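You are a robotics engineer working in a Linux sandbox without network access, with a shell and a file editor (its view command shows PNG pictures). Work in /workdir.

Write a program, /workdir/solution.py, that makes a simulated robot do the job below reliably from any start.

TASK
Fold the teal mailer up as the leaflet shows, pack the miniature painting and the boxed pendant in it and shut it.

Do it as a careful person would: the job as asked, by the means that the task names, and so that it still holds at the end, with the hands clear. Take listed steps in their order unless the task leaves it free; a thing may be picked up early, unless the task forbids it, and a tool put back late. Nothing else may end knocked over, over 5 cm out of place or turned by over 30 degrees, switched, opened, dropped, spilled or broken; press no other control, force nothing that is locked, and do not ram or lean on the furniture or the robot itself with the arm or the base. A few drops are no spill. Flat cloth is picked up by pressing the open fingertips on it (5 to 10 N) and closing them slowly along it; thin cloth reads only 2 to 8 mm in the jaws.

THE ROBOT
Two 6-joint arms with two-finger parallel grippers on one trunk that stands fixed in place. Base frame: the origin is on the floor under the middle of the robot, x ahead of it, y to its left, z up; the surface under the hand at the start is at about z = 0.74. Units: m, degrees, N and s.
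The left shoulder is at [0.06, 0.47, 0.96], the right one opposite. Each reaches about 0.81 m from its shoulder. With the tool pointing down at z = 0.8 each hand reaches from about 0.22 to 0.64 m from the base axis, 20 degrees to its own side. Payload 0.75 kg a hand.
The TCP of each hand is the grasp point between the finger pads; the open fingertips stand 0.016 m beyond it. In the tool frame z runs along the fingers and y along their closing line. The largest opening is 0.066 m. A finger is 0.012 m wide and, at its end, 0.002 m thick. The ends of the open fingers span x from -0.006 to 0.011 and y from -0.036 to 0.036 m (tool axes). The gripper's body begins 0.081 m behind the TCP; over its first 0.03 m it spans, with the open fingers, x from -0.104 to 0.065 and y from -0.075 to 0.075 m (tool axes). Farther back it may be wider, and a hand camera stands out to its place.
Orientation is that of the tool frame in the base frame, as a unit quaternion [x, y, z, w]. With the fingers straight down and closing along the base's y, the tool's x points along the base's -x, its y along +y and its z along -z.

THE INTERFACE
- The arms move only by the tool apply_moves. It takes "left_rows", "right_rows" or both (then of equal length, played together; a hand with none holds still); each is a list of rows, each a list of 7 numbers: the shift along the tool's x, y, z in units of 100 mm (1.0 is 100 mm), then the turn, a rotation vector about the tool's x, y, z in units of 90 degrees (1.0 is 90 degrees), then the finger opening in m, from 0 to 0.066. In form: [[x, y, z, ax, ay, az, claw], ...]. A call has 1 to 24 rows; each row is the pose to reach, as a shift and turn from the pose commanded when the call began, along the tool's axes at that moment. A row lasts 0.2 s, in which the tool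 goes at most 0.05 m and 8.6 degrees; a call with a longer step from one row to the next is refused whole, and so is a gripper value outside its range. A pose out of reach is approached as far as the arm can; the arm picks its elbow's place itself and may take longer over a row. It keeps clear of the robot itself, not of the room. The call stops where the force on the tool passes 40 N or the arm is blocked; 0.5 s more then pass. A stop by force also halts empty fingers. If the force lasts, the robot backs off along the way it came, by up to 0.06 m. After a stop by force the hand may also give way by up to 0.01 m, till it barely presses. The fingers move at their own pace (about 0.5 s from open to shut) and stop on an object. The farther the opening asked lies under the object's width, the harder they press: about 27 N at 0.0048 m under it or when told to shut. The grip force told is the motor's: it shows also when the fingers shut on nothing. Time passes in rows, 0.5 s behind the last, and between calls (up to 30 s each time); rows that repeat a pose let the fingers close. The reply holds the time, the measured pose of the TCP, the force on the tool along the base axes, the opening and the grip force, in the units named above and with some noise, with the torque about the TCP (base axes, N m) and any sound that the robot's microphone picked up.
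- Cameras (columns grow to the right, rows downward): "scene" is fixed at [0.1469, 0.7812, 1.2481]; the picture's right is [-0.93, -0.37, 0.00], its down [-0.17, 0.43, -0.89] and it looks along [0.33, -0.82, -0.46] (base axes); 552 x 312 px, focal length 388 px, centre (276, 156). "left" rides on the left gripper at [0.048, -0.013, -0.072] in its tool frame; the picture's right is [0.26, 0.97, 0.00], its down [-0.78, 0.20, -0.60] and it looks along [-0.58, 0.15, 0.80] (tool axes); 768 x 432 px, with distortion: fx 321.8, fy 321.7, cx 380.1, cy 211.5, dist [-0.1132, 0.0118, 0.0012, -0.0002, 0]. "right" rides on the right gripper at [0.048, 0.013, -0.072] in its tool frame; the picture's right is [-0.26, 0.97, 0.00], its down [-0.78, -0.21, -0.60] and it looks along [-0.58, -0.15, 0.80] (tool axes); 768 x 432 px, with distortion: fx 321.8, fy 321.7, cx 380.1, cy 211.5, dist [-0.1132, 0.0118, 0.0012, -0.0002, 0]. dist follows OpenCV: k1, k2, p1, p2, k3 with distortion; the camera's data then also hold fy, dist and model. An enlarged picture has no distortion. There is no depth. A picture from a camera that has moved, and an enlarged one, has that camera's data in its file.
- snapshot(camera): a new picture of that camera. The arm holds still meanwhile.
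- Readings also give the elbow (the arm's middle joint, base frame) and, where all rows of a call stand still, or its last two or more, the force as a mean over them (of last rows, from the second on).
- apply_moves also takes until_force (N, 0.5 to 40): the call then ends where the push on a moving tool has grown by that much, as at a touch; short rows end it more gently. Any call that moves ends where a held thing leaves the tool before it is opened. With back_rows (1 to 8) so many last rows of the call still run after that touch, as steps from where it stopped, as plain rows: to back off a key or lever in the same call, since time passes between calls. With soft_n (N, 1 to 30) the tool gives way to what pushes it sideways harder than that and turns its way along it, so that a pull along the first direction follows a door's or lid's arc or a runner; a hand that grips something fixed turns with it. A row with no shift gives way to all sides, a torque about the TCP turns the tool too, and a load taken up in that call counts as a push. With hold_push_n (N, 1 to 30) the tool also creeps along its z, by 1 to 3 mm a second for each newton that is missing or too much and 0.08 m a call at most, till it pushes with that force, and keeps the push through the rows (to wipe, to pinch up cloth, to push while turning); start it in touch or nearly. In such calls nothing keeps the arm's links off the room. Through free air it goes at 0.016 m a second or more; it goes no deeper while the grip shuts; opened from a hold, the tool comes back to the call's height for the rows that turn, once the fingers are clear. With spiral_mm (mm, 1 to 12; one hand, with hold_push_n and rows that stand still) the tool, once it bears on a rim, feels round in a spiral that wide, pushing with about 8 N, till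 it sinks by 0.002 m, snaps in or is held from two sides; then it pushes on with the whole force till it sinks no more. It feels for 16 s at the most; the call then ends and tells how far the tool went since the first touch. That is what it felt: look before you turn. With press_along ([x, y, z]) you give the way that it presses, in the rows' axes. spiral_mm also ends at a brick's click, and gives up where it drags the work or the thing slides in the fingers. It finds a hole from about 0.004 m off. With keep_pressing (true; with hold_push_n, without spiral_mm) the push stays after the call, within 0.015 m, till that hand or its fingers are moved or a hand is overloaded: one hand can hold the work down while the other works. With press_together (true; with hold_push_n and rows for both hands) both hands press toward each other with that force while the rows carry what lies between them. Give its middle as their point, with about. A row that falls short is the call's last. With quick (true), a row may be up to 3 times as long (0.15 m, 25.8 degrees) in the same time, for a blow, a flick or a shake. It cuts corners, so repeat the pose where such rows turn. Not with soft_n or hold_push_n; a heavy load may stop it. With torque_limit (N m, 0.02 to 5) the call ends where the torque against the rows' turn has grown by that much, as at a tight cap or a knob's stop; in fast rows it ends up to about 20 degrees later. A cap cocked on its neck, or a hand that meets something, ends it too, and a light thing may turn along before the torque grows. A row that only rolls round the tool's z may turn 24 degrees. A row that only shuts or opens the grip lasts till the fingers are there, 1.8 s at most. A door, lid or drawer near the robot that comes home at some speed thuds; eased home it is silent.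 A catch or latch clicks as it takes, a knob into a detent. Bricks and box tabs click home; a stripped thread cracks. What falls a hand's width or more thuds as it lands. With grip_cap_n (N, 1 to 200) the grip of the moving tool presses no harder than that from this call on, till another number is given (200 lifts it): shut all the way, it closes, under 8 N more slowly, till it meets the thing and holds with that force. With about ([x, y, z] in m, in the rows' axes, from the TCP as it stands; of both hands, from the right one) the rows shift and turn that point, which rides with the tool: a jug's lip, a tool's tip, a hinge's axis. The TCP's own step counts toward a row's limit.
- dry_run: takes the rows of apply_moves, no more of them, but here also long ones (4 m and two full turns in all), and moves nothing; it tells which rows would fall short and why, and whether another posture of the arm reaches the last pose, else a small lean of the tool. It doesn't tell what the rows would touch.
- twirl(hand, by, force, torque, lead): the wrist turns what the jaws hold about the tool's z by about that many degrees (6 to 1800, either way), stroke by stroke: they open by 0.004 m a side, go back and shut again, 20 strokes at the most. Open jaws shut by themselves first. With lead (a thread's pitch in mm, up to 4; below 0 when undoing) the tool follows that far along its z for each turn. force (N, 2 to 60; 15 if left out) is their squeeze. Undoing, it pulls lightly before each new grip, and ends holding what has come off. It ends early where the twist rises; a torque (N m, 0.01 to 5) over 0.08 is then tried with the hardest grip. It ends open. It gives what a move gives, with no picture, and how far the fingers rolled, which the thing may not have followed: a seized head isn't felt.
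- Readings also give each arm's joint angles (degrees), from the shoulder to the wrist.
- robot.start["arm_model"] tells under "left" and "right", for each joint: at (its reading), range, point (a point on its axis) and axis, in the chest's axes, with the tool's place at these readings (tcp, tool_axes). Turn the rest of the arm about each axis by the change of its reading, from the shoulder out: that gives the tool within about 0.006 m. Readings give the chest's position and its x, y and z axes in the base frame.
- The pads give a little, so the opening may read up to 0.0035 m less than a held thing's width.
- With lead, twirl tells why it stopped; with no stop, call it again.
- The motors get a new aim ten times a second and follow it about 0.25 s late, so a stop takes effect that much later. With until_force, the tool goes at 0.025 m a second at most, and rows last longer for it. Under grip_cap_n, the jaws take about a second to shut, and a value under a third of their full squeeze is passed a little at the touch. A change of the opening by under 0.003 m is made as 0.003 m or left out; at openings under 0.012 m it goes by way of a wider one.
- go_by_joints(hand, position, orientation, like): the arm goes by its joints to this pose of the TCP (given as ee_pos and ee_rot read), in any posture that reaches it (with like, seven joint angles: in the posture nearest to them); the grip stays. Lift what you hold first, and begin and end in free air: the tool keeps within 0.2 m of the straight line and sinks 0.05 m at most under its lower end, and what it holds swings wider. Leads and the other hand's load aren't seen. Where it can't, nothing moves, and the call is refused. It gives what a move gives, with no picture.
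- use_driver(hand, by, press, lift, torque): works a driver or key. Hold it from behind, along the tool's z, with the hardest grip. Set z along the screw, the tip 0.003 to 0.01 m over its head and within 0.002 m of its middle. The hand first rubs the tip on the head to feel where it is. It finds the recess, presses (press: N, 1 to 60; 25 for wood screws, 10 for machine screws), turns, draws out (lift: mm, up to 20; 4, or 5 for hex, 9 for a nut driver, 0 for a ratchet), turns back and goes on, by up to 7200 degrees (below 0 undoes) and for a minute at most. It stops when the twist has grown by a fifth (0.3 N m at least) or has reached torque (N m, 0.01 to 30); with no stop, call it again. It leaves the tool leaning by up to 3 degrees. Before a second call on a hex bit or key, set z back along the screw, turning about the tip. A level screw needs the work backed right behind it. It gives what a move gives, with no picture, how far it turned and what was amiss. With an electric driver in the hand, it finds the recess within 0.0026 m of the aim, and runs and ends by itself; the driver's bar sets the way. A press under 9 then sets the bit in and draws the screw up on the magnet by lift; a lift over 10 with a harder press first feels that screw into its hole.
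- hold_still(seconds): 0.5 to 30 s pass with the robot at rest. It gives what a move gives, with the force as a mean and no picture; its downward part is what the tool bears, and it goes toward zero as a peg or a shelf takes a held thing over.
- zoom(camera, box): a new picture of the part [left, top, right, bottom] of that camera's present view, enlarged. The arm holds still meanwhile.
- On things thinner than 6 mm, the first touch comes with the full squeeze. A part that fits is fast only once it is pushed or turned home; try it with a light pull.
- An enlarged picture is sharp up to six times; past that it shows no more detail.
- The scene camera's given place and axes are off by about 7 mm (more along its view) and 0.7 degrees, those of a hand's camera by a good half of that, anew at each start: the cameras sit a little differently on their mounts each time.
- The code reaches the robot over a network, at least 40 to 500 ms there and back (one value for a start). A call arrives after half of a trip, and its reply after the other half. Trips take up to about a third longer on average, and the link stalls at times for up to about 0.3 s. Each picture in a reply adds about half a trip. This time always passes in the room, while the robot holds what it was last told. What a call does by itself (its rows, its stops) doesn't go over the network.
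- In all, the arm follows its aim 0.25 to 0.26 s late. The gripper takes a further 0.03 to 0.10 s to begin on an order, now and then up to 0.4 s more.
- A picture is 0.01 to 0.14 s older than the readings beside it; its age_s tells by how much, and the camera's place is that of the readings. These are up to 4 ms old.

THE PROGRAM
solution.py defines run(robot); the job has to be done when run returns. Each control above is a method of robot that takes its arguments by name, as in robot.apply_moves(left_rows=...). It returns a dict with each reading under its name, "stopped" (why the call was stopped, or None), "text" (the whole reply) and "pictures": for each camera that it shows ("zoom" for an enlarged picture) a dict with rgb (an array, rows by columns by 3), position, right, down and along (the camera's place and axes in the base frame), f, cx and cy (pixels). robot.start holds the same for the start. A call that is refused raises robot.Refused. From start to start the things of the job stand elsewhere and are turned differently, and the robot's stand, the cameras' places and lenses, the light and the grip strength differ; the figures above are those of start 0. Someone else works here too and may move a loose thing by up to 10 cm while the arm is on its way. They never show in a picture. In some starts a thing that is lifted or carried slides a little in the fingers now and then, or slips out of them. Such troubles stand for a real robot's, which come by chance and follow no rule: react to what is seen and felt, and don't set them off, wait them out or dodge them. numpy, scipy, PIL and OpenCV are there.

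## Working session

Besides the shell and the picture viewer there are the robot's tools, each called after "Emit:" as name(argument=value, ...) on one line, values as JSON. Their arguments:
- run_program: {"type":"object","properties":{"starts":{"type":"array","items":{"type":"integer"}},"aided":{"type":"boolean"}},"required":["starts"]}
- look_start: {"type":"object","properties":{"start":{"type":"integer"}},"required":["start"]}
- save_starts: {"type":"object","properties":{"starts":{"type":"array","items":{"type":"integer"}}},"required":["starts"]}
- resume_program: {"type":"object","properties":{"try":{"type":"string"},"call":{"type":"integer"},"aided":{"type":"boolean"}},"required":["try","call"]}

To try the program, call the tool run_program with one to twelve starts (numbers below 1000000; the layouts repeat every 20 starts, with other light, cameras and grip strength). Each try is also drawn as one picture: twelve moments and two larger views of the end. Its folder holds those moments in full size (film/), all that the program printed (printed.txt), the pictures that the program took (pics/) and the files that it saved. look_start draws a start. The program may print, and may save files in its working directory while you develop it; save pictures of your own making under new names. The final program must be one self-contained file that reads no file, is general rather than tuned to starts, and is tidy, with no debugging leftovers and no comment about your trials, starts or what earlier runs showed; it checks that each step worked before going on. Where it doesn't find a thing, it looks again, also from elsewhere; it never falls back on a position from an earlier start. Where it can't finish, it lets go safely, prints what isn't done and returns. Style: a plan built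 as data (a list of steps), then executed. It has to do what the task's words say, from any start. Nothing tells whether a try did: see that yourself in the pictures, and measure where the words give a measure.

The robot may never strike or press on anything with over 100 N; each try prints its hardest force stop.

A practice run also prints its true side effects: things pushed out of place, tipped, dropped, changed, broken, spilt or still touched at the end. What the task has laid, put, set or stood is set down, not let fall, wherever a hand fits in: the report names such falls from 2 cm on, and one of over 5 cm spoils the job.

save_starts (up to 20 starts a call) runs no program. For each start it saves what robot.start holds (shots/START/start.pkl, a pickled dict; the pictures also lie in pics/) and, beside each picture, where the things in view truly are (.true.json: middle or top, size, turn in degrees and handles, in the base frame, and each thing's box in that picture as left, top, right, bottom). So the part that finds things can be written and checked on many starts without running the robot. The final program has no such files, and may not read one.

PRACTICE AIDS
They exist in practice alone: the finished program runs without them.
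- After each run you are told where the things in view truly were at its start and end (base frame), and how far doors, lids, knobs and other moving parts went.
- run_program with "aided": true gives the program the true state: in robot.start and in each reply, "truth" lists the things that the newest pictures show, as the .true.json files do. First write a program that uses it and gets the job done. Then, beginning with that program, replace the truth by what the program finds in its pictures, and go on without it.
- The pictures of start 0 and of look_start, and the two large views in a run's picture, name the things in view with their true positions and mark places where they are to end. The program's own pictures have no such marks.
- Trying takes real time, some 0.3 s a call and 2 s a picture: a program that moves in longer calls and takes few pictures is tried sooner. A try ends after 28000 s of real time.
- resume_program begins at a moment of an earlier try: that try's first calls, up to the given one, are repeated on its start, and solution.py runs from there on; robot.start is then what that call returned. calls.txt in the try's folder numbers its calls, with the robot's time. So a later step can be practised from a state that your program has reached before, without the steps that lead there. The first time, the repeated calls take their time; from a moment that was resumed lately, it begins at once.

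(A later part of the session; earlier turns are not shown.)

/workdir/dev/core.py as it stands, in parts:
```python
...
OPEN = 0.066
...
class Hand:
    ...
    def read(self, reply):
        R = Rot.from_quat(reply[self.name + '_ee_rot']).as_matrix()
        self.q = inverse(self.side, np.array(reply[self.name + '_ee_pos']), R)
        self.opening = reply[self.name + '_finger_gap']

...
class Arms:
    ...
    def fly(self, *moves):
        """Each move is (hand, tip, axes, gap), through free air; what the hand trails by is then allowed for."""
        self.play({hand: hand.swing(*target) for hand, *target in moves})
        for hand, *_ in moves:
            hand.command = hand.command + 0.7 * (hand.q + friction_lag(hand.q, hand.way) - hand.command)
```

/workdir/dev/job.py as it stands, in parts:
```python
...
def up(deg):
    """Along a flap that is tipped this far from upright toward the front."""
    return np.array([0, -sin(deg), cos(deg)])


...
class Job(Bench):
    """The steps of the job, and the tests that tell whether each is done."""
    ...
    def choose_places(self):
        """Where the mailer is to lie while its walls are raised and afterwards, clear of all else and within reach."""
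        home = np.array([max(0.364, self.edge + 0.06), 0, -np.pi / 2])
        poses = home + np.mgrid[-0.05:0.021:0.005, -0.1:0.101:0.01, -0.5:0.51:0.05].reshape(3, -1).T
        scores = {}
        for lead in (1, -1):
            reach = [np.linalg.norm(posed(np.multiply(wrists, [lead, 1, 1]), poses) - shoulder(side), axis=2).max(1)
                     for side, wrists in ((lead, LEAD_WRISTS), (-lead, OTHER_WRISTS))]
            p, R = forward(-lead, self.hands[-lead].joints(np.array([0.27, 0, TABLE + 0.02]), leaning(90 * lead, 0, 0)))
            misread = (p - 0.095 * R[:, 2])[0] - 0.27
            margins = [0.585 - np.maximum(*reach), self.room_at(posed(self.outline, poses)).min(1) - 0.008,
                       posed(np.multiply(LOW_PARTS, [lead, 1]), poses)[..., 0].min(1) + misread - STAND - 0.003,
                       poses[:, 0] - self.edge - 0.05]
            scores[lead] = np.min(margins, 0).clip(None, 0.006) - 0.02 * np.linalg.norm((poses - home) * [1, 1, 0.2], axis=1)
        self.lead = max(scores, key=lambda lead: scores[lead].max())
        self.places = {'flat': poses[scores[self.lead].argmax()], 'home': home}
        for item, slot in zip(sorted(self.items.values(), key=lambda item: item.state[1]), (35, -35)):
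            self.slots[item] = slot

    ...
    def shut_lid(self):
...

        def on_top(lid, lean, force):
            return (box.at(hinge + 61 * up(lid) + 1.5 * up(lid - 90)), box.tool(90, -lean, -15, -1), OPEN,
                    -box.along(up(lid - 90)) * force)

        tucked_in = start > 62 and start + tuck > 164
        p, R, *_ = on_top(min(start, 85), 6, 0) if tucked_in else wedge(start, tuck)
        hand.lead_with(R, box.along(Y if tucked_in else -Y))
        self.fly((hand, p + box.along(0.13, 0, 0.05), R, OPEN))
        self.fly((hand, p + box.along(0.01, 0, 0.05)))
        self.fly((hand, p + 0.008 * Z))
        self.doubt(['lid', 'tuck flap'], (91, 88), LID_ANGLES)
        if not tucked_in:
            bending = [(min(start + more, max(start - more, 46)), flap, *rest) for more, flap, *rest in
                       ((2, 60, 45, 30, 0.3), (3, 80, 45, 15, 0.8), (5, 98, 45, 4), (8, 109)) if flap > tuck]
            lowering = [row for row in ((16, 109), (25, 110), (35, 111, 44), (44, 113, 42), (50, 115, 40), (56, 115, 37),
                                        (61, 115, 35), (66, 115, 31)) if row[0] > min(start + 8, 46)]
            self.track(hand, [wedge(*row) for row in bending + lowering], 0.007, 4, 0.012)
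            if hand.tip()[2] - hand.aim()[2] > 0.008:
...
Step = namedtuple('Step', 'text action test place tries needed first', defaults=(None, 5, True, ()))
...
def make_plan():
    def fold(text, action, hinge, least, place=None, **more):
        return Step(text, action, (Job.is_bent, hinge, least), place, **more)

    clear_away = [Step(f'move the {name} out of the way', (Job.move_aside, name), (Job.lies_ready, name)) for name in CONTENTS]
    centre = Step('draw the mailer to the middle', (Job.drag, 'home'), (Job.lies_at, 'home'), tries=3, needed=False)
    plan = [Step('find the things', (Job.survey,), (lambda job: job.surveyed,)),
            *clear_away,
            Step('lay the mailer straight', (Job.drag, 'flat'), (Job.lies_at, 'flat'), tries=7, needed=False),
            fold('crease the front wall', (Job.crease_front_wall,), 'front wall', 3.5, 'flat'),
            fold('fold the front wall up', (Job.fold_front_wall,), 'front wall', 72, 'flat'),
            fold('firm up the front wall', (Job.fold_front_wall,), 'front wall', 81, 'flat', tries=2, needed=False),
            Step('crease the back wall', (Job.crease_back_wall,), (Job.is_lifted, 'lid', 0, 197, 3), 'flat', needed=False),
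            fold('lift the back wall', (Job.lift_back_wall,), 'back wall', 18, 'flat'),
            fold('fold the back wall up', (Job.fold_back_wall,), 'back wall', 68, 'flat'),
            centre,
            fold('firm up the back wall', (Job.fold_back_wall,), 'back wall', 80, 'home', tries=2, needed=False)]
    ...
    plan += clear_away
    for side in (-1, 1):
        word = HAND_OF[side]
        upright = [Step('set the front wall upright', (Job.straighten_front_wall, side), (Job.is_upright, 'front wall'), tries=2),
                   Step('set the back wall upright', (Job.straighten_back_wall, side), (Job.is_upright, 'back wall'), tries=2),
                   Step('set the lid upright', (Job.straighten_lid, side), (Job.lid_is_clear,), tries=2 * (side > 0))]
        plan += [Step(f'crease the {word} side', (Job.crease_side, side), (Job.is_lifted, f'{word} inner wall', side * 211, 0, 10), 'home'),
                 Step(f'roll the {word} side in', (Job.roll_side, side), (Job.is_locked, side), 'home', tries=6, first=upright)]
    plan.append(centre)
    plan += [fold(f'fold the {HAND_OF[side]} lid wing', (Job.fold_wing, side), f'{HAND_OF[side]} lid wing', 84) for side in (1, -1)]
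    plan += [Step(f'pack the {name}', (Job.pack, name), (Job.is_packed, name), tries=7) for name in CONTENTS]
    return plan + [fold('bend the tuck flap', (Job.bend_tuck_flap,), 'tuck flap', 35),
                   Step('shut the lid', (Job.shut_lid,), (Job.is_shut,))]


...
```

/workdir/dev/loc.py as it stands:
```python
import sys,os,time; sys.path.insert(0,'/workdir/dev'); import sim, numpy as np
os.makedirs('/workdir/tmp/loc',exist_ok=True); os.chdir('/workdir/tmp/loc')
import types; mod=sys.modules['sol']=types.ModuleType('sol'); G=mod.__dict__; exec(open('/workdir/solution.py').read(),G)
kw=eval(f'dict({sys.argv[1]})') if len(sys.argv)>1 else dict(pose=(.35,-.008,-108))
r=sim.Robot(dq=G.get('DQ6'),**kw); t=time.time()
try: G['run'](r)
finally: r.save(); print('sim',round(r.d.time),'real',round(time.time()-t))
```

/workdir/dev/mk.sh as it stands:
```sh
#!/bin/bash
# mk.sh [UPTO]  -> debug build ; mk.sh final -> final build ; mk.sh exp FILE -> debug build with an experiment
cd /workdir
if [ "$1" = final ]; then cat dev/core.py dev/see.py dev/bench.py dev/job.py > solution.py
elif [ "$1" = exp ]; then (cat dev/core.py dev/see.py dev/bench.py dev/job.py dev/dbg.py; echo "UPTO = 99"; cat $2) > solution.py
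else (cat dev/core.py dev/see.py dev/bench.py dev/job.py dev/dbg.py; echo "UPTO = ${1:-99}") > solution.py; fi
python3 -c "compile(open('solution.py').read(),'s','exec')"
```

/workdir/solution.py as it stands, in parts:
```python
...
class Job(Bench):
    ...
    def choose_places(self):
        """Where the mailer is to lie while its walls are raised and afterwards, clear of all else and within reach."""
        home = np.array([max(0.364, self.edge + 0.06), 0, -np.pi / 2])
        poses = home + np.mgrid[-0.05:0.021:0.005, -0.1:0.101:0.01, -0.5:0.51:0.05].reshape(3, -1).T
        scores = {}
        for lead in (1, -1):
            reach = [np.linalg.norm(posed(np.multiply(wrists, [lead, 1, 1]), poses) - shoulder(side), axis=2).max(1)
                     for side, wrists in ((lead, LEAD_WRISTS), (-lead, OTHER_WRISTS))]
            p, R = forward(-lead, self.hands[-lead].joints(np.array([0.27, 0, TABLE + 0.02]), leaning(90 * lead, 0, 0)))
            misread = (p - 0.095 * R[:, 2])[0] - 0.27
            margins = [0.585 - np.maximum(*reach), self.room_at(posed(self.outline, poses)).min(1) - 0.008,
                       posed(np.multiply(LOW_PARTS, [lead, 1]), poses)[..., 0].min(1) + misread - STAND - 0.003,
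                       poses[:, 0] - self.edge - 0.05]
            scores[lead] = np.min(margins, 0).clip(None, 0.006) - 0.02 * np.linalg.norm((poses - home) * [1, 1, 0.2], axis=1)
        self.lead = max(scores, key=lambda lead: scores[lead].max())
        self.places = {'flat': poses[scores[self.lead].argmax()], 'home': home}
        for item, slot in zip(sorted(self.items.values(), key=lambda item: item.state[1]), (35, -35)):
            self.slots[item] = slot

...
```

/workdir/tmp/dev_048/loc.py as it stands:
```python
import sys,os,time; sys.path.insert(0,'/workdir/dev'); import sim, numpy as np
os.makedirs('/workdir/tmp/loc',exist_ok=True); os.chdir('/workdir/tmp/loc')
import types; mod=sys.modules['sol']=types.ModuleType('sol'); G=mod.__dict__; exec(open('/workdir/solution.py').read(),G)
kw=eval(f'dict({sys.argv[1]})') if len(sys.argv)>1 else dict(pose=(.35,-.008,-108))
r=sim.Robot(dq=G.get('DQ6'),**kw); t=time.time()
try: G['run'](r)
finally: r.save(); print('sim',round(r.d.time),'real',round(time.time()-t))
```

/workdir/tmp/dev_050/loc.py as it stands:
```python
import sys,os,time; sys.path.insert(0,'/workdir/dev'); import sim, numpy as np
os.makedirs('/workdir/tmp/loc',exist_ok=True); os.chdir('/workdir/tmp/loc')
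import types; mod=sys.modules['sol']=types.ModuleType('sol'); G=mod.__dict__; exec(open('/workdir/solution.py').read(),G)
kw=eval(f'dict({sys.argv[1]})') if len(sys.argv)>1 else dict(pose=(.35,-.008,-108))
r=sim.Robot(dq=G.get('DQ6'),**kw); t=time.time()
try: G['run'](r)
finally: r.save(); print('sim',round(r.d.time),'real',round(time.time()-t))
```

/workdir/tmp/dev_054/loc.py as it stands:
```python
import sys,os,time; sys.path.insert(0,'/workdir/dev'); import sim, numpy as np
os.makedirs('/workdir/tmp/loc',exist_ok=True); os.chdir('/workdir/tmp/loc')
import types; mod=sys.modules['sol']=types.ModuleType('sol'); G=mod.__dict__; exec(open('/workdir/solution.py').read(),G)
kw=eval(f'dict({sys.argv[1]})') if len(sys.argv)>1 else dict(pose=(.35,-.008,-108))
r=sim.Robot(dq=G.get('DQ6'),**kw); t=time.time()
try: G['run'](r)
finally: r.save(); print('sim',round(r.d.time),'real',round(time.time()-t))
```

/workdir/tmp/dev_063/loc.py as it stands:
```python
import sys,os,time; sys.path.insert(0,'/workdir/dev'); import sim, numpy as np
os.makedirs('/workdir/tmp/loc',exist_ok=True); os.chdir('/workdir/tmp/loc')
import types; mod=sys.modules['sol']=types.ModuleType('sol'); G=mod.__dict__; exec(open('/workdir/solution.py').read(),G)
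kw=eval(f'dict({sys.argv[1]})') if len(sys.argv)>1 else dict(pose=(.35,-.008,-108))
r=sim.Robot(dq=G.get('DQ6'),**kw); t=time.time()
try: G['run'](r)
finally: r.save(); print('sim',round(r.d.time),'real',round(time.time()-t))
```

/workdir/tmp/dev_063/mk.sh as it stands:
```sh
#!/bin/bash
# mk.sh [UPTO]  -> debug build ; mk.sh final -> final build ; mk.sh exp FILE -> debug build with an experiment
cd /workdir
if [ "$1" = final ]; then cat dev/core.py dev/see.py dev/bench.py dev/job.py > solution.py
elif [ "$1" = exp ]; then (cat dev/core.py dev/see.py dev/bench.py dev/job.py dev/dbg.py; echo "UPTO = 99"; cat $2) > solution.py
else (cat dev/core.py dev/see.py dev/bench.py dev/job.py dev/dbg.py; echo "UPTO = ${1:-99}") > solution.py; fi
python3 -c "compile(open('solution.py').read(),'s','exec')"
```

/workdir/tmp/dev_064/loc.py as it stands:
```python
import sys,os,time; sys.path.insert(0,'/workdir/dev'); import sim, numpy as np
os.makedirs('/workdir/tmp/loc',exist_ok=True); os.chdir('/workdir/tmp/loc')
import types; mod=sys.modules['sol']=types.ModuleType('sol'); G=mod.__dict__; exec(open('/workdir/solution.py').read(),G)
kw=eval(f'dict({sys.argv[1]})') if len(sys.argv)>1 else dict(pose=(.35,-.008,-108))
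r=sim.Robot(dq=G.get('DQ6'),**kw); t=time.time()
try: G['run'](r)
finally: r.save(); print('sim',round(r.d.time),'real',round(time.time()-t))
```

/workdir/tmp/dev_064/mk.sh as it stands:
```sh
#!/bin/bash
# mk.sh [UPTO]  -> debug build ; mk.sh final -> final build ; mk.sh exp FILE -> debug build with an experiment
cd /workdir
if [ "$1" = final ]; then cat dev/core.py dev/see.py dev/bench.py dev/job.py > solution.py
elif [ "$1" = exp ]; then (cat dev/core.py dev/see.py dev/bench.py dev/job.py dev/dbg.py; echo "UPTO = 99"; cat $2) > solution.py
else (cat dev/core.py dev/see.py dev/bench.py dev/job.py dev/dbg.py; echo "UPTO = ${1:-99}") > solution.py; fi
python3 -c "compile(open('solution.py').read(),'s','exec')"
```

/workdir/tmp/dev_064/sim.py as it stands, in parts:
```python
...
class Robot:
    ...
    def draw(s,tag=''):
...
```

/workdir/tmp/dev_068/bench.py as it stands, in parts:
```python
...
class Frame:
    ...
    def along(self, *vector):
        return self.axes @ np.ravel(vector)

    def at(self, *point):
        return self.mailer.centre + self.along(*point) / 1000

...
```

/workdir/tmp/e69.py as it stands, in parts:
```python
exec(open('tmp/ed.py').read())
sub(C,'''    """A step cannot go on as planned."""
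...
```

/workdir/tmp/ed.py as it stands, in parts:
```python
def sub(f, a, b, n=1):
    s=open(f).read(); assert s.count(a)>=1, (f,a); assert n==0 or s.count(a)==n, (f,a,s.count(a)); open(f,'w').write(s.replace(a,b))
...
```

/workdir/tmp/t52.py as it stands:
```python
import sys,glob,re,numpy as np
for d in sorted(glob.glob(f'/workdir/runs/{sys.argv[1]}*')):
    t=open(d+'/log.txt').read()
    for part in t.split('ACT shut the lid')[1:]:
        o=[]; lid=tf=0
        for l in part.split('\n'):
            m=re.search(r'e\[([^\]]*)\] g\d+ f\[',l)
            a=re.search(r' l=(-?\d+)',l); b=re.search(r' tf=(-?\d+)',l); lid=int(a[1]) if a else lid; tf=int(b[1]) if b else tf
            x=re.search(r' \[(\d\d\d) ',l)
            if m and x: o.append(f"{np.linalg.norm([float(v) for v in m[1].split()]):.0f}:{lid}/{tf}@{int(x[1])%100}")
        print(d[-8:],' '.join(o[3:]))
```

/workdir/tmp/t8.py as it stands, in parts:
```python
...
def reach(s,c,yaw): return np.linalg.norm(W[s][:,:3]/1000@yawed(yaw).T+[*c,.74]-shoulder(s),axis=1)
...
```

```bash
cd /workdir; sed -i 's/max(0.364, self.edge/max(0.385, self.edge/' solution.py; (FROM=12 TO=23 python3 dev/loc.py "pose=(.385,0,-90),items=((.46,.27,-90),(.46,-.27,-90)),angles={'front wall':84,'back wall':82}" 2>&1 | cut -c1-330 | tail -24; grep -n "TROUBLE" tmp/loc/log.txt | cut -c1-200 | head;  FROM=23 TO=29 python3 dev/loc.py "pose=(.385,0,-90),items=((.46,.27,-90),(.43,-.46,-90)),angles={$(cat tmp/A.txt),'left lid wing':0,'right lid wing':0}" 2>&1 | cut -c1-330 | tail -24; grep -n "TROUBLE\|ACT" tmp/loc/log.txt | cut -c1-200 | head -20)
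```

```text
1 {'flat': array([375. , -10. , -92.9]), 'home': array([385.,   0., -90.])}
1 find the things True x1 [385 -0 -90] bw=81 fw=84
     touch [] near [] 
13 fold the right back ear in True x1 [385 -0 -90] bw=81 fw=84 rbe=92
     touch ['l:base', 'r:right back ear'] near ['left cam|lid 8', 'left cam|left lid wing 9', 'right cam|right front ear 10', 'right cam|front wall 13', 'right d405|right lid wing 16'] 
14 fold the right front ear in True x1 [385 -0 -90] bw=81 fw=84 rbe=92 rfe=89
     touch ['l:base', 'r:right front ear'] near ['right rail|right lid wing 3', 'right d405|right inner wall 16', 'left cam|left lid wing 17', 'left cam|lid 17', 'right d405|table 19'] 
15 fold the left back ear in True x1 [385 -0 -90] bw=82 fw=84 lbe=92 rbe=92 rfe=89
     touch ['l:base', 'r:base', 'l:left back ear'] near ['right cam|lid 8', 'right cam|right lid wing 8', 'left cam|left front ear 10', 'left cam|front wall 13', 'left d405|left lid wing 16'] 
16 fold the left front ear in True x1 [385 0 -90] bw=82 fw=84 lbe=92 lfe=89 rbe=92 rfe=89
     touch ['r:base', 'l:left front ear'] near ['left rail|left lid wing 3', 'right cam|right lid wing 16', 'left d405|left inner wall 16', 'right cam|lid 16', 'left d405|table 19'] 
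17 move the miniature painting out of the way True x0 [385 0 -90] bw=82 fw=84 lbe=92 lfe=89 rbe=92 rfe=89
     touch [] near [] 
18 move the boxed pendant out of the way True x0 [385 0 -90] bw=82 fw=84 lbe=92 lfe=89 rbe=92 rfe=89
     touch [] near [] 
19 crease the left side True x1 [385 0 -90] bw=82 fw=84 lbe=92 lfe=89 liw=8 rbe=92 rfe=89
     touch ['r:base', 'l:table', 'l:left inner wall'] near ['right cam|right lid wing 16', 'right cam|lid 16'] 
20 roll the left side in True x1 [389 -6 -89] bw=83 fw=84 lbe=89 lfe=89 liw=82 low=88 lwt=82 rbe=91 rfe=88
     touch ['r:base', 'l:front wall', 'l:left lid wing', 'l:left inner wall', 'l:left outer wall', 'l:base', 'l:left wall top'] near ['right cam|lid 2', 'right cam|right lid wing 2', 'left cam|front wall 6', 'left rail|right rail 7', 'left cam|left front ear 9'] 
21 crease the right side False x5 [389 -7 -89] bw=82 fw=84 lbe=89 lfe=89 liw=82 low=88 lwt=82 rbe=91 rfe=88 riw=8
     touch ['l:base', 'r:table', 'r:right inner wall'] near ['left cam|left lid wing 15', 'left cam|lid 15', 'left cam|left wall top 17', 'left cam|left inner wall 19', 'left cam|left outer wall 19'] 
step 21, 364 s, real 30 s; crease the right side x5 False
sim 364 real 30
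1 {'flat': array([375. , -10. , -92.9]), 'home': array([385.,   0., -90.])}
1 find the things True x1 [385 -0 -90] bw=90 fw=89 lbe=90 lfe=90 liw=89 low=90 lwt=90 rbe=90 rfe=90 riw=89 row=90 rwt=90
     touch [] near [] 
24 fold the right lid wing True x1 [385 -0 -90] bw=92 fw=89 lbe=90 lfe=90 liw=89 low=90 lwt=87 rbe=90 rfe=90 riw=89 rlw=104 row=90 rwt=87
     touch ['l:base', 'r:right lid wing', 'r:lid'] near ['left rail|right finger-1 2', 'left cam|lid 6', 'left rail|right lid wing 6', 'left finger1|right finger-1 7', 'right cam|tuck flap 7'] 
25 fold the left lid wing True x1 [386 -0 -90] bw=92 fw=89 lbe=90 lfe=90 liw=89 llw=104 low=90 lwt=87 rbe=90 rfe=90 riw=89 rlw=104 row=90 rwt=87
     touch ['l:base', 'r:base', 'l:left lid wing', 'l:lid'] near ['left finger1|right rail 0', 'right rail|right lid wing 0', 'right cam|lid 5', 'left finger1|right finger-1 5', 'right rail|left lid wing 6'] 
26 pack the miniature painting True x1 [390 1 -93] bw=92 fw=89 lbe=90 lfe=90 liw=89 llw=105 low=90 lwt=87 rbe=90 rfe=90 riw=89 rlw=104 row=90 rwt=87
     touch ['r:base', 'l:miniature painting', 'l:front wall'] near ['right rail|right lid wing 8', 'right rail|left lid wing 8', 'left cam|left lid wing 10', 'right cam|lid 11', 'left rail|right lid wing 14'] 
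27 pack the boxed pendant True x2 [392 0 -92] bw=92 fw=89 lbe=90 lfe=90 liw=89 llw=105 low=90 lwt=87 rbe=90 rfe=90 riw=89 rlw=105 row=90 rwt=87
     touch ['r:boxed pendant', 'r:right lid wing', 'r:front wall'] near ['right cam|right lid wing 9', 'right rail|right lid wing 11', 'right cam|lid 14', 'right rail|left lid wing 14', 'right cam|tuck flap 15'] 
28 bend the tuck flap True x1 [397 9 -88] bw=92 fw=89 lbe=90 lfe=90 liw=89 llw=104 low=89 lwt=88 l=5 rbe=90 rfe=90 riw=89 rlw=104 row=89 rwt=88 tf=36
     touch ['r:tuck flap', 'l:back wall', 'r:lid'] near ['right cam|tuck flap 13', 'left d405|left lid wing 15', 'left d405|lid 15', 'left rail|tuck flap 19', 'left rail|lid 20'] {'l q5': 173.24}
29 shut the lid False x5 [397 9 -88] bw=92 fw=89 lbe=90 lfe=90 liw=89 llw=104 low=89 lwt=88 l=5 rbe=90 rfe=90 riw=89 rlw=104 row=89 rwt=88 tf=36
     touch [] near ['left d405|left lid wing 15', 'left d405|lid 15'] {'l q5': 171.56}
step 29, 410 s, real 33 s; pack the boxed pendant x2 True | shut the lid: the right hand cannot reach [ 0.4 -0.   1. ] | shut the lid: the right hand cannot reach [ 0.4 -0.   1. ] | shut the lid: the right hand cannot reach [ 0.4 -0.   1. ] | shut the lid: the right hand cannot reach [ 0.4 -0.   1. ] | shut the lid: the right ha
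sim 410 real 33
1:   0     0 ACT find the things
5:   2     6 ACT fold the right lid wing
28:  25    44 ACT fold the left lid wing
55:  52    98 ACT pack the miniature painting
73:  68   123 ACT pack the boxed pendant
85:  80   145 ACT pack the boxed pendant
103:  96   170 ACT bend the tuck flap
123: 117   212 ACT shut the lid
132: 127   241 TROUBLE shut the lid: the right hand cannot reach [ 0.4 -0.   1. ]
140: 135   261 ACT shut the lid
147: 142   278 TROUBLE shut the lid: the right hand cannot reach [ 0.4 -0.   1. ]
155: 150   298 ACT shut the lid
162: 157   316 TROUBLE shut the lid: the right hand cannot reach [ 0.4 -0.   1. ]
170: 165   335 ACT shut the lid
177: 172   353 TROUBLE shut the lid: the right hand cannot reach [ 0.4 -0.   1. ]
185: 180   373 ACT shut the lid
192: 187   390 TROUBLE shut the lid: the right hand cannot reach [ 0.4 -0.   1. ]
```

```bash
cd /workdir; for d in runs/06[48]_*; do echo -n "$(basename $d) "; grep "STEP 2[3578] " $d/log.txt | sed 's/.*x[0-9] \(\[[^]]*\]\).*/\1/' | tr '\n' ' '; echo; done; dev/mk.sh; for x in .37 .378 .386; do FROM=28 TO=29 python3 dev/loc.py "pose=($x,0.012,-90),items=((.46,.27,-90),(.43,-.46,-90)),angles={$(cat tmp/A.txt),'tuck flap':47}" >/dev/null 2>&1; echo $x; grep -n "TROUBLE" tmp/loc/log.txt | cut -c1-200 | head -2; done
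```

```text
064_start107 [368 4 -91] [369 4 -91] [371 -1 -92] [372 -3 -92] 
064_start116 [374 2 -94] [375 1 -94] 
064_start145 [358 7 -91] [359 6 -91] [363 0 -91] [363 -1 -91] 
064_start22 [368 -2 -89] [369 -3 -89] [364 4 -90] [364 3 -90] 
064_start24 
064_start30 [361 13 -88] [362 12 -88] [351 -2 -90] [353 -4 -90] 
064_start33 [363 5 -89] [363 5 -89] [356 2 -90] [357 0 -90] 
064_start37 [360 5 -89] [360 5 -89] [359 1 -89] [360 0 -89] 
064_start40 [360 13 -89] [361 12 -89] [358 -2 -90] [358 -5 -91] 
064_start41 [364 5 -92] [364 5 -92] [360 -5 -90] [361 -7 -90] 
064_start46 [364 7 -91] [364 7 -91] 
064_start49 [362 2 -91] [363 3 -92] 
068_start116 [365 -3 -90] [367 -4 -90] [370 0 -92] [371 -2 -92] 
068_start24 [355 0 -90] [357 -1 -90] [359 -1 -92] [360 0 -92] 
068_start43 [363 4 -88] [365 3 -88] [367 3 -89] [368 2 -90] 
068_start46 [359 7 -90] [360 8 -90] [366 7 -91] [369 7 -92] 
068_start48 [361 -4 -90] [364 -3 -90] [368 -2 -92] [368 -5 -92] 
068_start49 [357 10 -89] [359 9 -89] [359 7 -89] [360 7 -90] 
068_start51 [360 0 -90] [363 0 -90] [366 0 -91] [367 1 -92] 
068_start52 [371 2 -89] [372 1 -89] [371 -1 -88] [371 2 -89] 
068_start54 [354 0 -90] [357 -1 -90] [359 0 -91] [358 -1 -91] 
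068_start55 [358 0 -90] [361 1 -90] [361 1 -90] [360 0 -90] 
068_start58 [365 0 -90] [365 3 -90] [371 1 -92] [372 0 -93] 
068_start59 [368 0 -90] [372 1 -91] [373 1 -91] 
.37
.378
.386
12:   9    23 TROUBLE shut the lid: the right hand cannot reach [ 0.4 -0.   1. ]
27:  24    60 TROUBLE shut the lid: the right hand cannot reach [ 0.4 -0.   1. ]
```

```bash
cd /workdir; sed -n 1,16p tmp/loc/log.txt | cut -c1-200; python3 tmp/t52.py 068 2>&1 | cut -c1-220 | head -60
```

```text
   0     0 ACT find the things
   2     6   mv  l [188. -66. 170.] e[ 0.1 -0.3 -1.4] g66 r [212. -66. 170.] e[ 0.1 -0.3 -1.3] g66 [386 12 -90] bw=91 fw=89 lbe=90 lfe=90 liw=89 llw=95 low=90 lwt=90 rbe=90 rfe=90 riw=89 rlw=95 row=90
   2     6 PLACES -1 0.2 {'flat': array([364.,  10., -90.]), 'home': array([364.,   0., -90.])}
   2     6 STEP 1 find the things True x1 [386 12 -90] bw=91 fw=89 lbe=90 lfe=90 liw=89 llw=95 low=90 lwt=90 rbe=90 rfe=90 riw=89 rlw=95 row=90 rwt=90 tf=47
   2     6 ACT shut the lid
   4    16   mv  l [170.  70. 100.] e[ 0.6  0.6 -0.7] g-1 [386 12 -90] 
   5    17   mv  l [100.  85.  55.] e[-2.2 -2.1 -0. ] g-1 [386 12 -90] 
   6    18   mv  l [ 8. 70. 45.] e[-1.  -1.2  0. ] g-1 [386 12 -90] 
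   7    19   mv  l [ 8. 56. 45.] e[0.9 2.8 3.8] g-1 [386 12 -90] 
   8    20   mv  l [ 8. 56. 45.] e[0.9 2.8 3.8] g-1 [386 12 -90] 
   9    23   mv  r [132.  19. 241.] e[-0.9 -0.6  0.2] g66 [386 12 -90] 
   9    23 TROUBLE shut the lid: the right hand cannot reach [ 0.4 -0.   1. ]
  10    24   mv  r [131.  51. 242.] e[ 0.  0. -0.] g66 [386 12 -90] 
  11    25   mv  r [131.  51. 242.] e[ 0.  0. -0.] g66 [386 12 -90] 
  12    27   mv  r [149.  51. 309.] e[1.2 0.3 2.7] g66 [386 12 -90] 
  13    30   mv  r [212. -66. 170.] e[ 0.4  0.1 -0.5] g66 [386 12 -90] 
start116 2:10/108@71 1:14/112@71 5:19/115@71 5:29/118@71 4:40/120@71 4:45/120@71 7:61/117@72 3:61/117@71 2:61/117@71 7:61/121@71 3:76/101@62 3:86/93@62 1:92/88@63 1:92/88@63
_start24 4:11/107@61 3:11/112@61 5:20/114@61 5:29/118@61 6:38/124@60 6:43/124@60 6:59/124@59 3:61/124@59 3:61/128@57 8:65/132@56 3:76/101@52 1:85/94@51 1:91/88@51 2:91/88@51
_start43 2:10/109@69 1:14/112@69 5:20/114@69 5:30/116@69 3:40/118@67 4:44/121@66 7:47/128@64 6:53/128@64 5:60/128@64 10:60/128@63 3:75/101@58 3:85/95@58 3:91/88@58 3:91/88@58
_start46 2:14/109@70 2:17/109@70 6:21/117@70 6:30/117@70 5:40/117@70 3:46/121@68 3:56/119@68 3:62/119@67 1:65/124@65 6:66/126@65 4:74/102@58 3:87/93@58 2:92/88@58 2:92/88@58
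_start48 2:11/110@69 3:11/114@69 5:19/116@68 4:30/118@68 4:38/118@68 4:45/122@68 2:54/124@67 3:57/124@67 2:66/122@67 5:66/122@67 4:76/101@60 3:86/93@60 3:91/88@60 3:91/88@60
_start49 2:10/110@60 2:14/114@60 5:20/114@60 5:30/116@60 3:41/116@60 4:46/124@58 8:61/124@59 6:63/120@59 4:63/123@59 7:66/123@59 4:77/100@54 4:85/94@53 3:91/88@52 3:91/88@52
_start51 2:9/109@69 2:13/112@68 5:20/114@68 6:29/114@68 3:41/118@67 4:45/120@67 5:50/124@66 4:57/126@65 4:62/126@64 7:64/130@61 4:75/102@57 3:85/94@56 3:91/88@56 2:91/88@56
_start52 2:11/107@71 2:16/107@71 3:24/110@71 2:35/110@71 3:43/113@72 2:50/113@72 8:64/110@72 4:64/110@72 3:64/112@72 6:68/112@71 2:78/100@61 2:86/93@61 1:91/88@61 1:91/88@61
_start54 4:14/107@58 2:16/109@58 4:20/116@58 6:28/118@57 6:38/122@57 7:43/125@57 4:53/125@57 2:58/122@57 3:64/124@56 7:66/126@56 3:76/101@50 4:87/93@49 2:91/88@50 2:91/88@50
_start55 2:10/109@59 2:15/111@59 5:21/113@59 4:31/113@59 6:34/124@53 15:24/124@46
_start55 5:30/115@39 7:37/118@39 3:47/118@39 2:57/118@38 3:57/118@38 1:66/118@38 5:66/121@37 3:77/100@32 3:86/93@31 3:91/88@31 3:91/88@31
_start58 1:9/110@72 3:13/114@72 7:17/118@72 8:26/118@71 6:36/121@71 7:42/126@71 4:52/126@71 3:58/124@71 2:64/124@69 7:64/128@68 3:76/101@64 3:86/93@62 3:91/88@62 2:91/88@62
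```

```bash
cd /workdir; cat > tmp/e70.py <<'E'
exec(open('tmp/ed.py').read())
sub(J,"""        self.places = {'flat': poses[scores[self.lead].argmax()], 'home': home}
""","""        self.places = {'flat': poses[scores[self.lead].argmax()], 'home': home,
                       'near': np.array([max(0.356, self.edge + 0.062), *home[1:]])}
""")
sub(J,'''"""Where the mailer is to lie while its walls are raised and afterwards, clear of all else and within reach."""''',
 '''"""Where the mailer is to lie for its front and back wall, for its sides and for its lid: clear and within reach."""''')
sub(J,"""    centre = Step('draw the mailer to the middle', (Job.drag, 'home'), (Job.lies_at, 'home'), tries=3, needed=False)
""","")
sub(J,"""    clear_away = [""","""    def draw(text, place, tries):
        return Step(text, (Job.drag, place), (Job.lies_at, place), tries=tries, needed=False)

    clear_away = [""")
sub(J,"Step('lay the mailer straight', (Job.drag, 'flat'), (Job.lies_at, 'flat'), tries=7, needed=False),","draw('lay the mailer straight', 'flat', 7),")
sub(J,"            centre,\n","            draw('draw the mailer to the middle', 'home', 3),\n")
sub(J,"    plan.append(centre)\n","    plan.append(draw('bring the lid within reach', 'near', 3))\n")
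sub(J,"""        self.fly((hand, p + box.along(0.13, 0, 0.05), R, OPEN))
        self.fly((hand, p + box.along(0.01, 0, 0.05)))
""","""        above = max(0.028, box.at(hinge + 99.5 * up(start))[2] + 0.018 - p[2], 0.05 * tucked_in)
        self.fly((hand, p + box.along(0.13, 0, above), R, OPEN))
        self.fly((hand, p + box.along(0.01, 0, above)))
""")
E
python3 tmp/e70.py; dev/mk.sh; for x in .36 .39 .40; do FROM=27 TO=29 python3 dev/loc.py "pose=($x,0.012,-90),items=((.46,.27,-90),(.43,-.46,-90)),angles={$(cat tmp/A.txt)}" 2>&1 | cut -c1-300 | sed -n 4,8p; echo $x; grep -n "TROUBLE" tmp/loc/log.txt | cut -c1-200 | head -2; done
```

```text
28 bend the tuck flap True x1 [361 32 -85] bw=92 fw=89 lbe=90 lfe=90 liw=89 llw=95 low=89 lwt=88 l=4 rbe=90 rfe=90 riw=89 rlw=95 row=89 rwt=88 tf=36
     touch ['r:tuck flap', 'l:back wall', 'r:lid'] near ['left d405|left lid wing 5', 'left d405|lid 6', 'right cam|tuck flap 13', 'left d405|left outer wall 16', 'left rail|tuck flap 16'] 
29 shut the lid False x5 [307 37 -78] bw=92 fw=91 lbe=90 lfe=90 liw=89 llw=95 low=89 lwt=87 l=48 rbe=90 rfe=90 riw=89 rlw=95 row=89 rwt=88 tf=36
     touch ['l:tuck flap', 'r:back wall', 'l:lid'] near ['left d405|left lid wing 5', 'left d405|lid 6'] {'r q5': 176.2, 'r reach': 0.59}
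step 29, 329 s, real 29 s; shut the lid: the left hand is held up | shut the lid x5 False
.36
39:  38    80 TROUBLE shut the lid: the left hand is held up
28 bend the tuck flap True x1 [394 25 -85] bw=92 fw=89 lbe=90 lfe=90 liw=89 llw=95 low=90 lwt=87 l=4 rbe=90 rfe=90 riw=89 rlw=95 row=89 rwt=87 tf=36
     touch ['l:back wall', 'r:tuck flap', 'r:lid'] near ['left d405|left lid wing 10', 'left d405|lid 11', 'right cam|tuck flap 13', 'left rail|tuck flap 16', 'left rail|lid 16'] {'l q5': 168.72}
29 shut the lid False x5 [394 26 -85] bw=92 fw=89 lbe=90 lfe=90 liw=89 llw=95 low=90 lwt=87 l=4 rbe=90 rfe=90 riw=89 rlw=95 row=89 rwt=87 tf=36
     touch [] near ['left d405|left lid wing 10', 'left d405|lid 11'] {'r reach': 0.6, 'r q5': 176.73}
step 29, 186 s, real 11 s; shut the lid: the right hand cannot reach [0.5 0.  0.8] | shut the lid: the right hand cannot reach [0.5 0.  0.8] | shut the lid: the right hand cannot reach [0.5 0.  0.8] | shut the lid: the right hand cannot reach [0.5 0.  0.8] | shut the lid: the right hand cannot reach
.39
30:  29    71 TROUBLE shut the lid: the right hand cannot reach [0.5 0.  0.8]
37:  37    96 TROUBLE shut the lid: the right hand cannot reach [0.5 0.  0.8]
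28 bend the tuck flap True x1 [402 30 -84] bw=92 fw=89 lbe=90 lfe=90 liw=89 llw=95 low=89 lwt=88 l=4 rbe=90 rfe=90 riw=89 rlw=95 row=89 rwt=88 tf=36
     touch ['r:tuck flap', 'l:back wall', 'r:lid'] near ['left d405|left lid wing 7', 'left d405|lid 8', 'right cam|tuck flap 13', 'left rail|tuck flap 15', 'left rail|lid 16'] {'l q5': 171.15}
29 shut the lid False x5 [402 30 -84] bw=92 fw=89 lbe=90 lfe=90 liw=89 llw=95 low=89 lwt=88 l=4 rbe=90 rfe=90 riw=89 rlw=95 row=89 rwt=88 tf=36
     touch [] near ['left d405|left lid wing 7', 'left d405|lid 8'] {'r q5': 171.16, 'r reach': 0.59}
step 29, 183 s, real 15 s; shut the lid: the right hand cannot reach [ 0.5 -0.1  0.8] | shut the lid: the right hand cannot reach [ 0.5 -0.1  0.8] | shut the lid: the right hand cannot reach [ 0.5 -0.1  0.8] | shut the lid: the right hand cannot reach [ 0.5 -0.1  0.8] | shut the lid: the right hand 
.40
29:  29    71 TROUBLE shut the lid: the right hand cannot reach [ 0.5 -0.1  0.8]
35:  37    95 TROUBLE shut the lid: the right hand cannot reach [ 0.5 -0.1  0.8]
```

```bash
cd /workdir; FROM=27 TO=29 python3 dev/loc.py "pose=(.36,0.012,-90),items=((.46,.27,-90),(.43,-.46,-90)),angles={$(cat tmp/A.txt)}" >/dev/null 2>&1; sed -n 22,42p tmp/loc/log.txt | cut -c1-200; grep -n "ACT shut" -A22 runs/068_start55/log.txt | cut -c1-200 | sed -n 8,24p; sed -n 30,110p dev/sim.py | cut -c1-260
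```

```text
  21    40   mv  r [126. -18. 225.] e[0.8 1.2 1. ] g20 [361 32 -85] 
  23    46   mv  r [212. -40. 170.] e[0.2 0.7 0.6] g66 [361 32 -85] 
  23    46 STEP 28 bend the tuck flap True x1 [361 32 -85] bw=92 fw=89 lbe=90 lfe=90 liw=89 llw=95 low=89 lwt=88 l=4 rbe=90 rfe=90 riw=89 rlw=95 row=89 rwt=88 tf=36
  23    46 ACT shut the lid
  24    48   mv  l [170.  70. 100.] e[2.5 2.8 3.2] g-1 [361 32 -85] 
  26    58   mv  l [171. -25. 170.] e[ 1.1  1.1 -0. ] g66 [361 32 -85] 
  28    68   mv  r [170.  70. 100.] e[-0.3  0.3  0.3] g-1 [361 32 -85] 
  29    69   mv  r [100.  85.  55.] e[-1.9 -1.7  0.1] g-1 [361 32 -85] 
  30    70   mv  r [ 8. 70. 45.] e[-0.9 -1.   0.1] g-1 [361 32 -85] 
  31    71   mv  r [ 8. 56. 45.] e[1.1 3.  4. ] g-1 [361 32 -85] 
  32    72   mv  r [ 8. 56. 45.] e[1.1 3.  4. ] g-1 [361 32 -85] 
  33    75   mv  l [132.  11. 222.] e[-0.   0.   1.8] g66 [361 32 -85] 
  34    76   mv  l [ 12.  11. 222.] e[-0.6 -0.6 -1.3] g66 [361 32 -85] 
  35    77   mv  l [  2.  11. 202.] e[ 0.2  1.  -0.7] g66 [361 32 -85] 
  36    78   mv  l [  2.  -5. 177.] e[ 0.3 -0.8  3.8] g66 f[ 0. -1. -1.] [361 32 -85] l=12 tf=45
  37    79   mv  l [  2. -10. 161.] e[-0.2 -1.5  2.1] g61 f[-2.  1. -6.] [361 32 -85] l=19 tf=56
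  38    80   mv  l [  2. -12. 145.] e[ -5.1 -12.5   1.8] g51 f[-3.  1. -9.] [365 29 -84] l=30 tf=62
  38    80 TROUBLE shut the lid: the left hand is held up
  39    80   mv  l [ -4.   1. 148.] e[-1.6 -3.3  0.4] g51 [365 29 -84] l=32 tf=53
  40    81   mv  l [ -4.   1. 148.] e[-1.6 -3.1  0.6] g66 [365 29 -84 TILT 1] l=35 tf=46
  41    83   mv  l [ 15.  -2. 215.] e[0.8 0.5 3.1] g66 [362 33 -85] l=13 tf=36
512- 592  1043   mv  l [ 8. 70. 45.] e[-1.   0.5  1. ] g0 [360 0 -90] 
513- 593  1045   mv  l [ 8. 56. 45.] e[ 2.2  1.9 -1.7] g0 [359 0 -90] 
514- 594  1046   mv  l [ 8. 56. 45.] e[ 2.2  2.  -1.6] g0 [359 0 -90] 
515- 596  1046 LOOK True ['258/264', '214/242'] [359.7  -3.6 -90.7]  off [ 0.7 -3.6 -0.7] llw 105/94!! rlw 103/95
516- 597  1049   mv  r [132.  15. 241.] e[ 0.3 -1.3 -1. ] g64 [359 0 -90] 
517- 598  1050   mv  r [ 12.  15. 241.] e[-0.2 -1.   0. ] g64 [359 0 -90] 
518- 599  1052   mv  r [  2.  15. 199.] e[1.2 0.7 1. ] g64 [359 0 -90] 
519- 600  1053   mv  r [  2.   5. 181.] e[ 0.1 -0.7  1.4] g64 f[ 0. -1. -1.] [359 0 -90] l=4 tf=61
520- 601  1054   mv  r [  2.  -2. 165.] e[ 0.  -0.8 -1.3] g61 f[-1.  0. -4.] [359 0 -90] l=6 tf=82
521- 602  1056   mv  r [  2.  -5. 149.] e[-0.3 -3.3 -1. ] g51 f[-1. -1. -5.] [359 0 -90] l=10 tf=98
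522- 603  1057   mv  r [  2.  -6. 138.] e[-0.7  0.7  1.2] g45 f[-2.  1. -5.] [359 0 -90] tf=109
523- 604  1058   mv  r [  2. -15. 131.] e[-0.6  1.3  1.6] g45 f[-1.  1. -5.] [359 0 -90] l=15 tf=111
524- 605  1059   mv  r [  2. -25. 120.] e[-0.   3.8  2.7] g45 f[-1.  1. -5.] [359 0 -90] l=21 tf=113
525- 606  1060   mv  r [  2. -33. 106.] e[0.  3.5 2.4] g46 f[ 0.  1. -6.] [359 0 -90] l=31
526- 607  1062 NOTE ['stopped in row 2 (right hand): the held thing left the tool; the commanded pose is now the measured one']
527- 608  1064   mv  r [  2. -37.  94.] e[2.6 4.2 3.9] g45 f[ 1.  1. -6.] [353 -1 -90] l=34 tf=124
--
    ear=[(86,54),(86,108.3),(106.5,107),(132.4,93),(132.4,58)]
    PAN[n+' front ear']=('front wall',(85*s,0),(0,-s,0),[(s*x,-y) for x,y in ear],54)
    PAN[n+' back ear']=('back wall',(85*s,0),(0,-s,0),mir(ear,s),54)
    PAN[n+' outer wall']=('base',(88.3*s,0),(0,-s,0),mir([(89.3,-53),(89.3,53),(146.5,53),(146.5,-53)],s),103)
    PAN[n+' wall top']=(n+' outer wall',(147.2*s,0),(0,-s,0),mir([(147.9,-49),(147.9,49),(153.5,49),(153.5,-49)],s),100)
    PAN[n+' inner wall']=(n+' wall top',(154.2*s,0),(0,-s,0),mir([(155,-48.5),(155,48.5),(211,46),(211,-46)],s),97)
    PAN[n+' lid wing']=('lid',(77.2*s,0),(0,-s,0),mir([(78,112),(90,115),(100,121.6),(110,131.5),(120,144.5),(126.9,155),(126.9,185.5),(80,203),(78,203)],s),91)
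YIELD=np.radians(15); MY=float(os.environ.get('MY',1.6e-3)); KEEP=.65; SOFT=float(os.environ.get('SOFT',1))
RANGE={}
def build(pose,items,edge):
    meshes=[]
    def panel(n,origin):
        out=''
        for k,(par,piv,ax,poly,L) in PAN.items():
            if par!=n: continue
            o=np.array([*piv,0])/1000; V=[np.array([x,y,z])/1000-o for x,y in poly for z in(-1.5,1.5)]
            meshes.append(f'<mesh name="{k}" vertex="{f(V)}"/>')
            out+=f'<body name="{k}" pos="{f(o-origin)}"><joint name="{k}" axis="{f(ax)}" range="{f(RANGE.get(k.split(" ",1)[-1] if k.startswith(("left","right")) else k,(-30,175)))}" stiffness="{MY*L/YIELD}" damping="0.004" armature="2e-5" frictionloss="0.001"
        return out
    mail=f'<body name="base" pos="{pose[0]} {pose[1]} 0.7415" euler="0 0 {pose[2]}"><freejoint name="base"/><geom name="base" type="box" size=".0875 .0505 .0015" class="card"/>{panel("base",np.zeros(3))}</body>'
    its=''.join(f'<body name="{n}" pos="{p[0]} {p[1]} {0.74+s[2]/2}" euler="0 0 {p[2]}"><freejoint name="{n}"/><geom name="{n}" type="box" size="{f(np.array(s)/2)}" mass="0.04" friction=".5" rgba=".8 .3 .7 1"/></body>' for n,s,p in zip(('miniature painting','b
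    arms='';act='';eq=''
    for s in(1,-1): meshes.append(f'<mesh name="fin{s}" vertex="{f([(x,s*y,z) for x0,x1,t,z in((-.0035,.0085,.002,.016),(-.03,.03,.02,-.06),(-.03,.03,.02,-.08)) for x in(x0,x1) for y in(0,t)])}"/>')
    for h in SG:
        J=lambda i,ax,r:f'<joint name="{h}{i}" axis="{ax}" range="{-r} {r}" armature="{[.1,.4,.3,.05,.05,.02][i]}" damping="{KP[i]*0.08}" frictionloss="{FRIC[i]}"/>'
        I='<inertial pos="0 0 0" mass="0.3" diaginertia=".001 .001 .001"/>'; B='gravcomp="1"'
        def box(n,x,y,z): return f'<geom name="{h} {n}" type="box" class="hand" pos="{f([np.mean(x),np.mean(y),np.mean(z)])}" size="{f([np.ptp(x)/2,np.ptp(y)/2,np.ptp(z)/2])}" contype="{2 if h=="left" else 4}" conaffinity="{5 if h=="left" else 3}"/>'
        ct=f'contype="{2 if h=="left" else 4}" conaffinity="{5 if h=="left" else 3}"'
        fin=''.join(f'<body name="{h}f{s}" {B}><inertial pos="0 0 0" mass="0.05" diaginertia="1e-5 1e-5 1e-5"/><joint name="{h}f{s}" type="slide" axis="0 {s} 0" range="0 0.034" damping="150" armature="1"/><geom name="{h} finger{s}" type="mesh" mesh="fin{s}" cl
        cy=.013*SG[h]
        e=Ry(KINK)[:,2]*UP
        arms+=f'''<body pos="{f(shoulder(h))}" {B}>{I}{J(0,"0 0 1",180)}<body {B}>{I}{J(1,"0 1 0",180)}<body pos="{f(e)}" {B}>{I}{J(2,"0 1 0",180)}<geom name="{h} forearm" type="capsule" fromto="0 0 0 0 0 .3" size=".035" class="hand" {ct}/>
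        <body pos="0 0 {FORE}" {B}>{I}{J(3,"0 0 1",180)}<body {B}>{I}{J(4,"0 1 0",130)}<body name="{h}" pos="0 0 {HAND}" {B}><inertial pos="0 0 -.1" mass="0.5" diaginertia=".001 .001 .001"/>{J(5,"0 0 1",180)}
        {box("rail",(-.03,.025),(-.075,.075),(-.111,-.081))}{box("motor",(-.035,.035),(-.035,.035),(-.2,-.11))}{box("d405",(-.104,-.03),(-.022,.022),(-.14,-.088))}{box("cam",(.03,.065),(cy-.018,cy+.018),(-.1,-.062))}{fin}</body></body></body></body></body></bo
        act+=''.join(f'<position name="{h}{i}" joint="{h}{i}" kp="{KP[i]}"/>' for i in range(6))+f'<position name="{h}g" joint="{h}f1" kp="22000" forcerange="-54 54"/>'
        eq+=f'<joint joint1="{h}f1" joint2="{h}f-1" solref="0.004 1" solimp=".99 .999 .001"/>'
    return f'''<mujoco><option timestep="0.002" integrator="implicitfast" cone="elliptic" impratio="10" noslip_iterations="3"><flag multiccd="enable"/></option>
    <default><geom solref="0.005 1" solimp=".97 .995 .001"/><default class="card"><geom solimp=".995 .9995 .0005" density="170" friction=".3" rgba=".2 .6 .6 1"/></default><default class="hand"><geom solimp=".995 .9995 .0005" mass="0" friction=".5" rgba=".25 .2
    <asset>{''.join(meshes)}</asset><worldbody><geom name="table" type="box" pos="{edge+.4} 0 .72" size=".4 .8 .02" friction=".4" rgba=".8 .7 .5 1"/><geom name="stand" type="box" pos="0.04 0 .63" size=".12 .6 .2" rgba=".5 .5 .5 1"/>{mail}{its}{arms}</worldbody
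class Refused(Exception): pass
class Robot:
    Refused=Refused
    def __init__(s,pose=(.37,0,-90),items=((.37,.33,-90),(.37,-.33,-90)),edge=.2,angles={},dq=None):
        s.m=m=mujoco.MjModel.from_xml_string(build(pose,items,edge)); s.d=d=mujoco.MjData(m); s.cmd={}; s.g={}; s.dq=dq or {h:np.zeros(6) for h in SG}
        s.qa=np.array([m.joint(k).qposadr[0] for k in PAN]); s.near={}; s.frames=[]; s.latched=set(); s.lim={}
        for k,a in angles.items():
            for n in PAN:
                if n.endswith(k): i=m.joint(n).qposadr[0]; d.qpos[i]=m.qpos_spring[i]=np.radians(a)
        s.jid=[m.joint(k).id for k in PAN]; s.my=np.array([MY*v[4] for v in PAN.values()]); s.top=m.qpos_spring[s.qa]/KEEP+YIELD
        s.ai={h:[m.actuator(f'{h}{i}').id for i in range(6)] for h in SG}; s.ji={h:[m.joint(f'{h}{i}').qposadr[0] for i in range(6)] for h in SG}
        for h in SG:
            q=ik(h,np.array([.33,-.25*SG[h],1.02]),np.diag([-1.,1,-1])); s.cmd[h]=q; d.qpos[s.ji[h]]=d.ctrl[s.ai[h]]=q+s.dq[h]; s.g[h]=.066
            for k in(1,-1): d.joint(f'{h}f{k}').qpos=.033
            d.actuator(h+'g').ctrl=.033
        names=[m.geom(i).name for i in range(m.ngeom)]
        hand=[i for i,n in enumerate(names) if n.split()[-1] in('rail','motor','d405','cam','forearm','finger1','finger-1')]
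        s.pairs=[(i,j) for i in hand for j in range(m.ngeom) if (j not in hand and 'finger' not in names[i]) or (j in hand and j>i and names[i].split()[0]!=names[j].split()[0])]
        s.names=names; s.step(50); s.start=s.reply()
    def step(s,n):
        for _ in range(n//5):
            mujoco.mj_step(s.m,s.d,5); q=s.d.qpos[s.qa]; s.top=np.maximum(s.top,q); s.m.qpos_spring[s.qa]=r=KEEP*(s.top-YIELD); s.m.jnt_stiffness[s.jid]=s.my*np.interp(s.top,[YIELD,1.5],[1,SOFT])/(s.top-r)
            for n_ in('left','right'):
                if n_ not in s.latched:
                    ids=[s.m.joint(f'{n_} {k}') for k in('outer wall','wall top','inner wall')]; a=np.degrees([s.d.qpos[j.qposadr[0]] for j in ids])
                    if abs(a[0]-90)<8 and a[1]+a[2]>174:
                        s.latched.add(n_)
                        for j in ids: j.range[:]=np.radians([89,91])
    def watch(s):
        X=s.d.geom_xpos; rb=s.m.geom_rbound
        for i,j in s.pairs:
            if np.linalg.norm(X[i]-X[j])<rb[i]+rb[j]+.02:
                x=mujoco.mj_geomDistance(s.m,s.d,i,j,.02,None)
                if x<.0199 and x!=0: k=s.names[i]+'|'+s.names[j]; s.near[k]=min(s.near.get(k,1),x)
        for c in s.d.contact:
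            a,b=s.names[c.geom1],s.names[c.geom2]
            if 'finger' in b: a,b=b,a
            if 'finger' in a and 'finger' not in b: s.near['~'+a.split()[0][0]+':'+b]=0
    def report(s,tag=''):
        n=sorted((v,k) for k,v in s.near.items() if k[0]!='~')
        print('   ',tag,'touch',[k[1:] for k in s.near if k[0]=='~'],'near',[f'{k} {v*1000:.0f}' for v,k in n[:5]],{k:round(v,2) for k,v in s.lim.items()} or ''); s.near={}; s.lim={}
    def reply(s):
```

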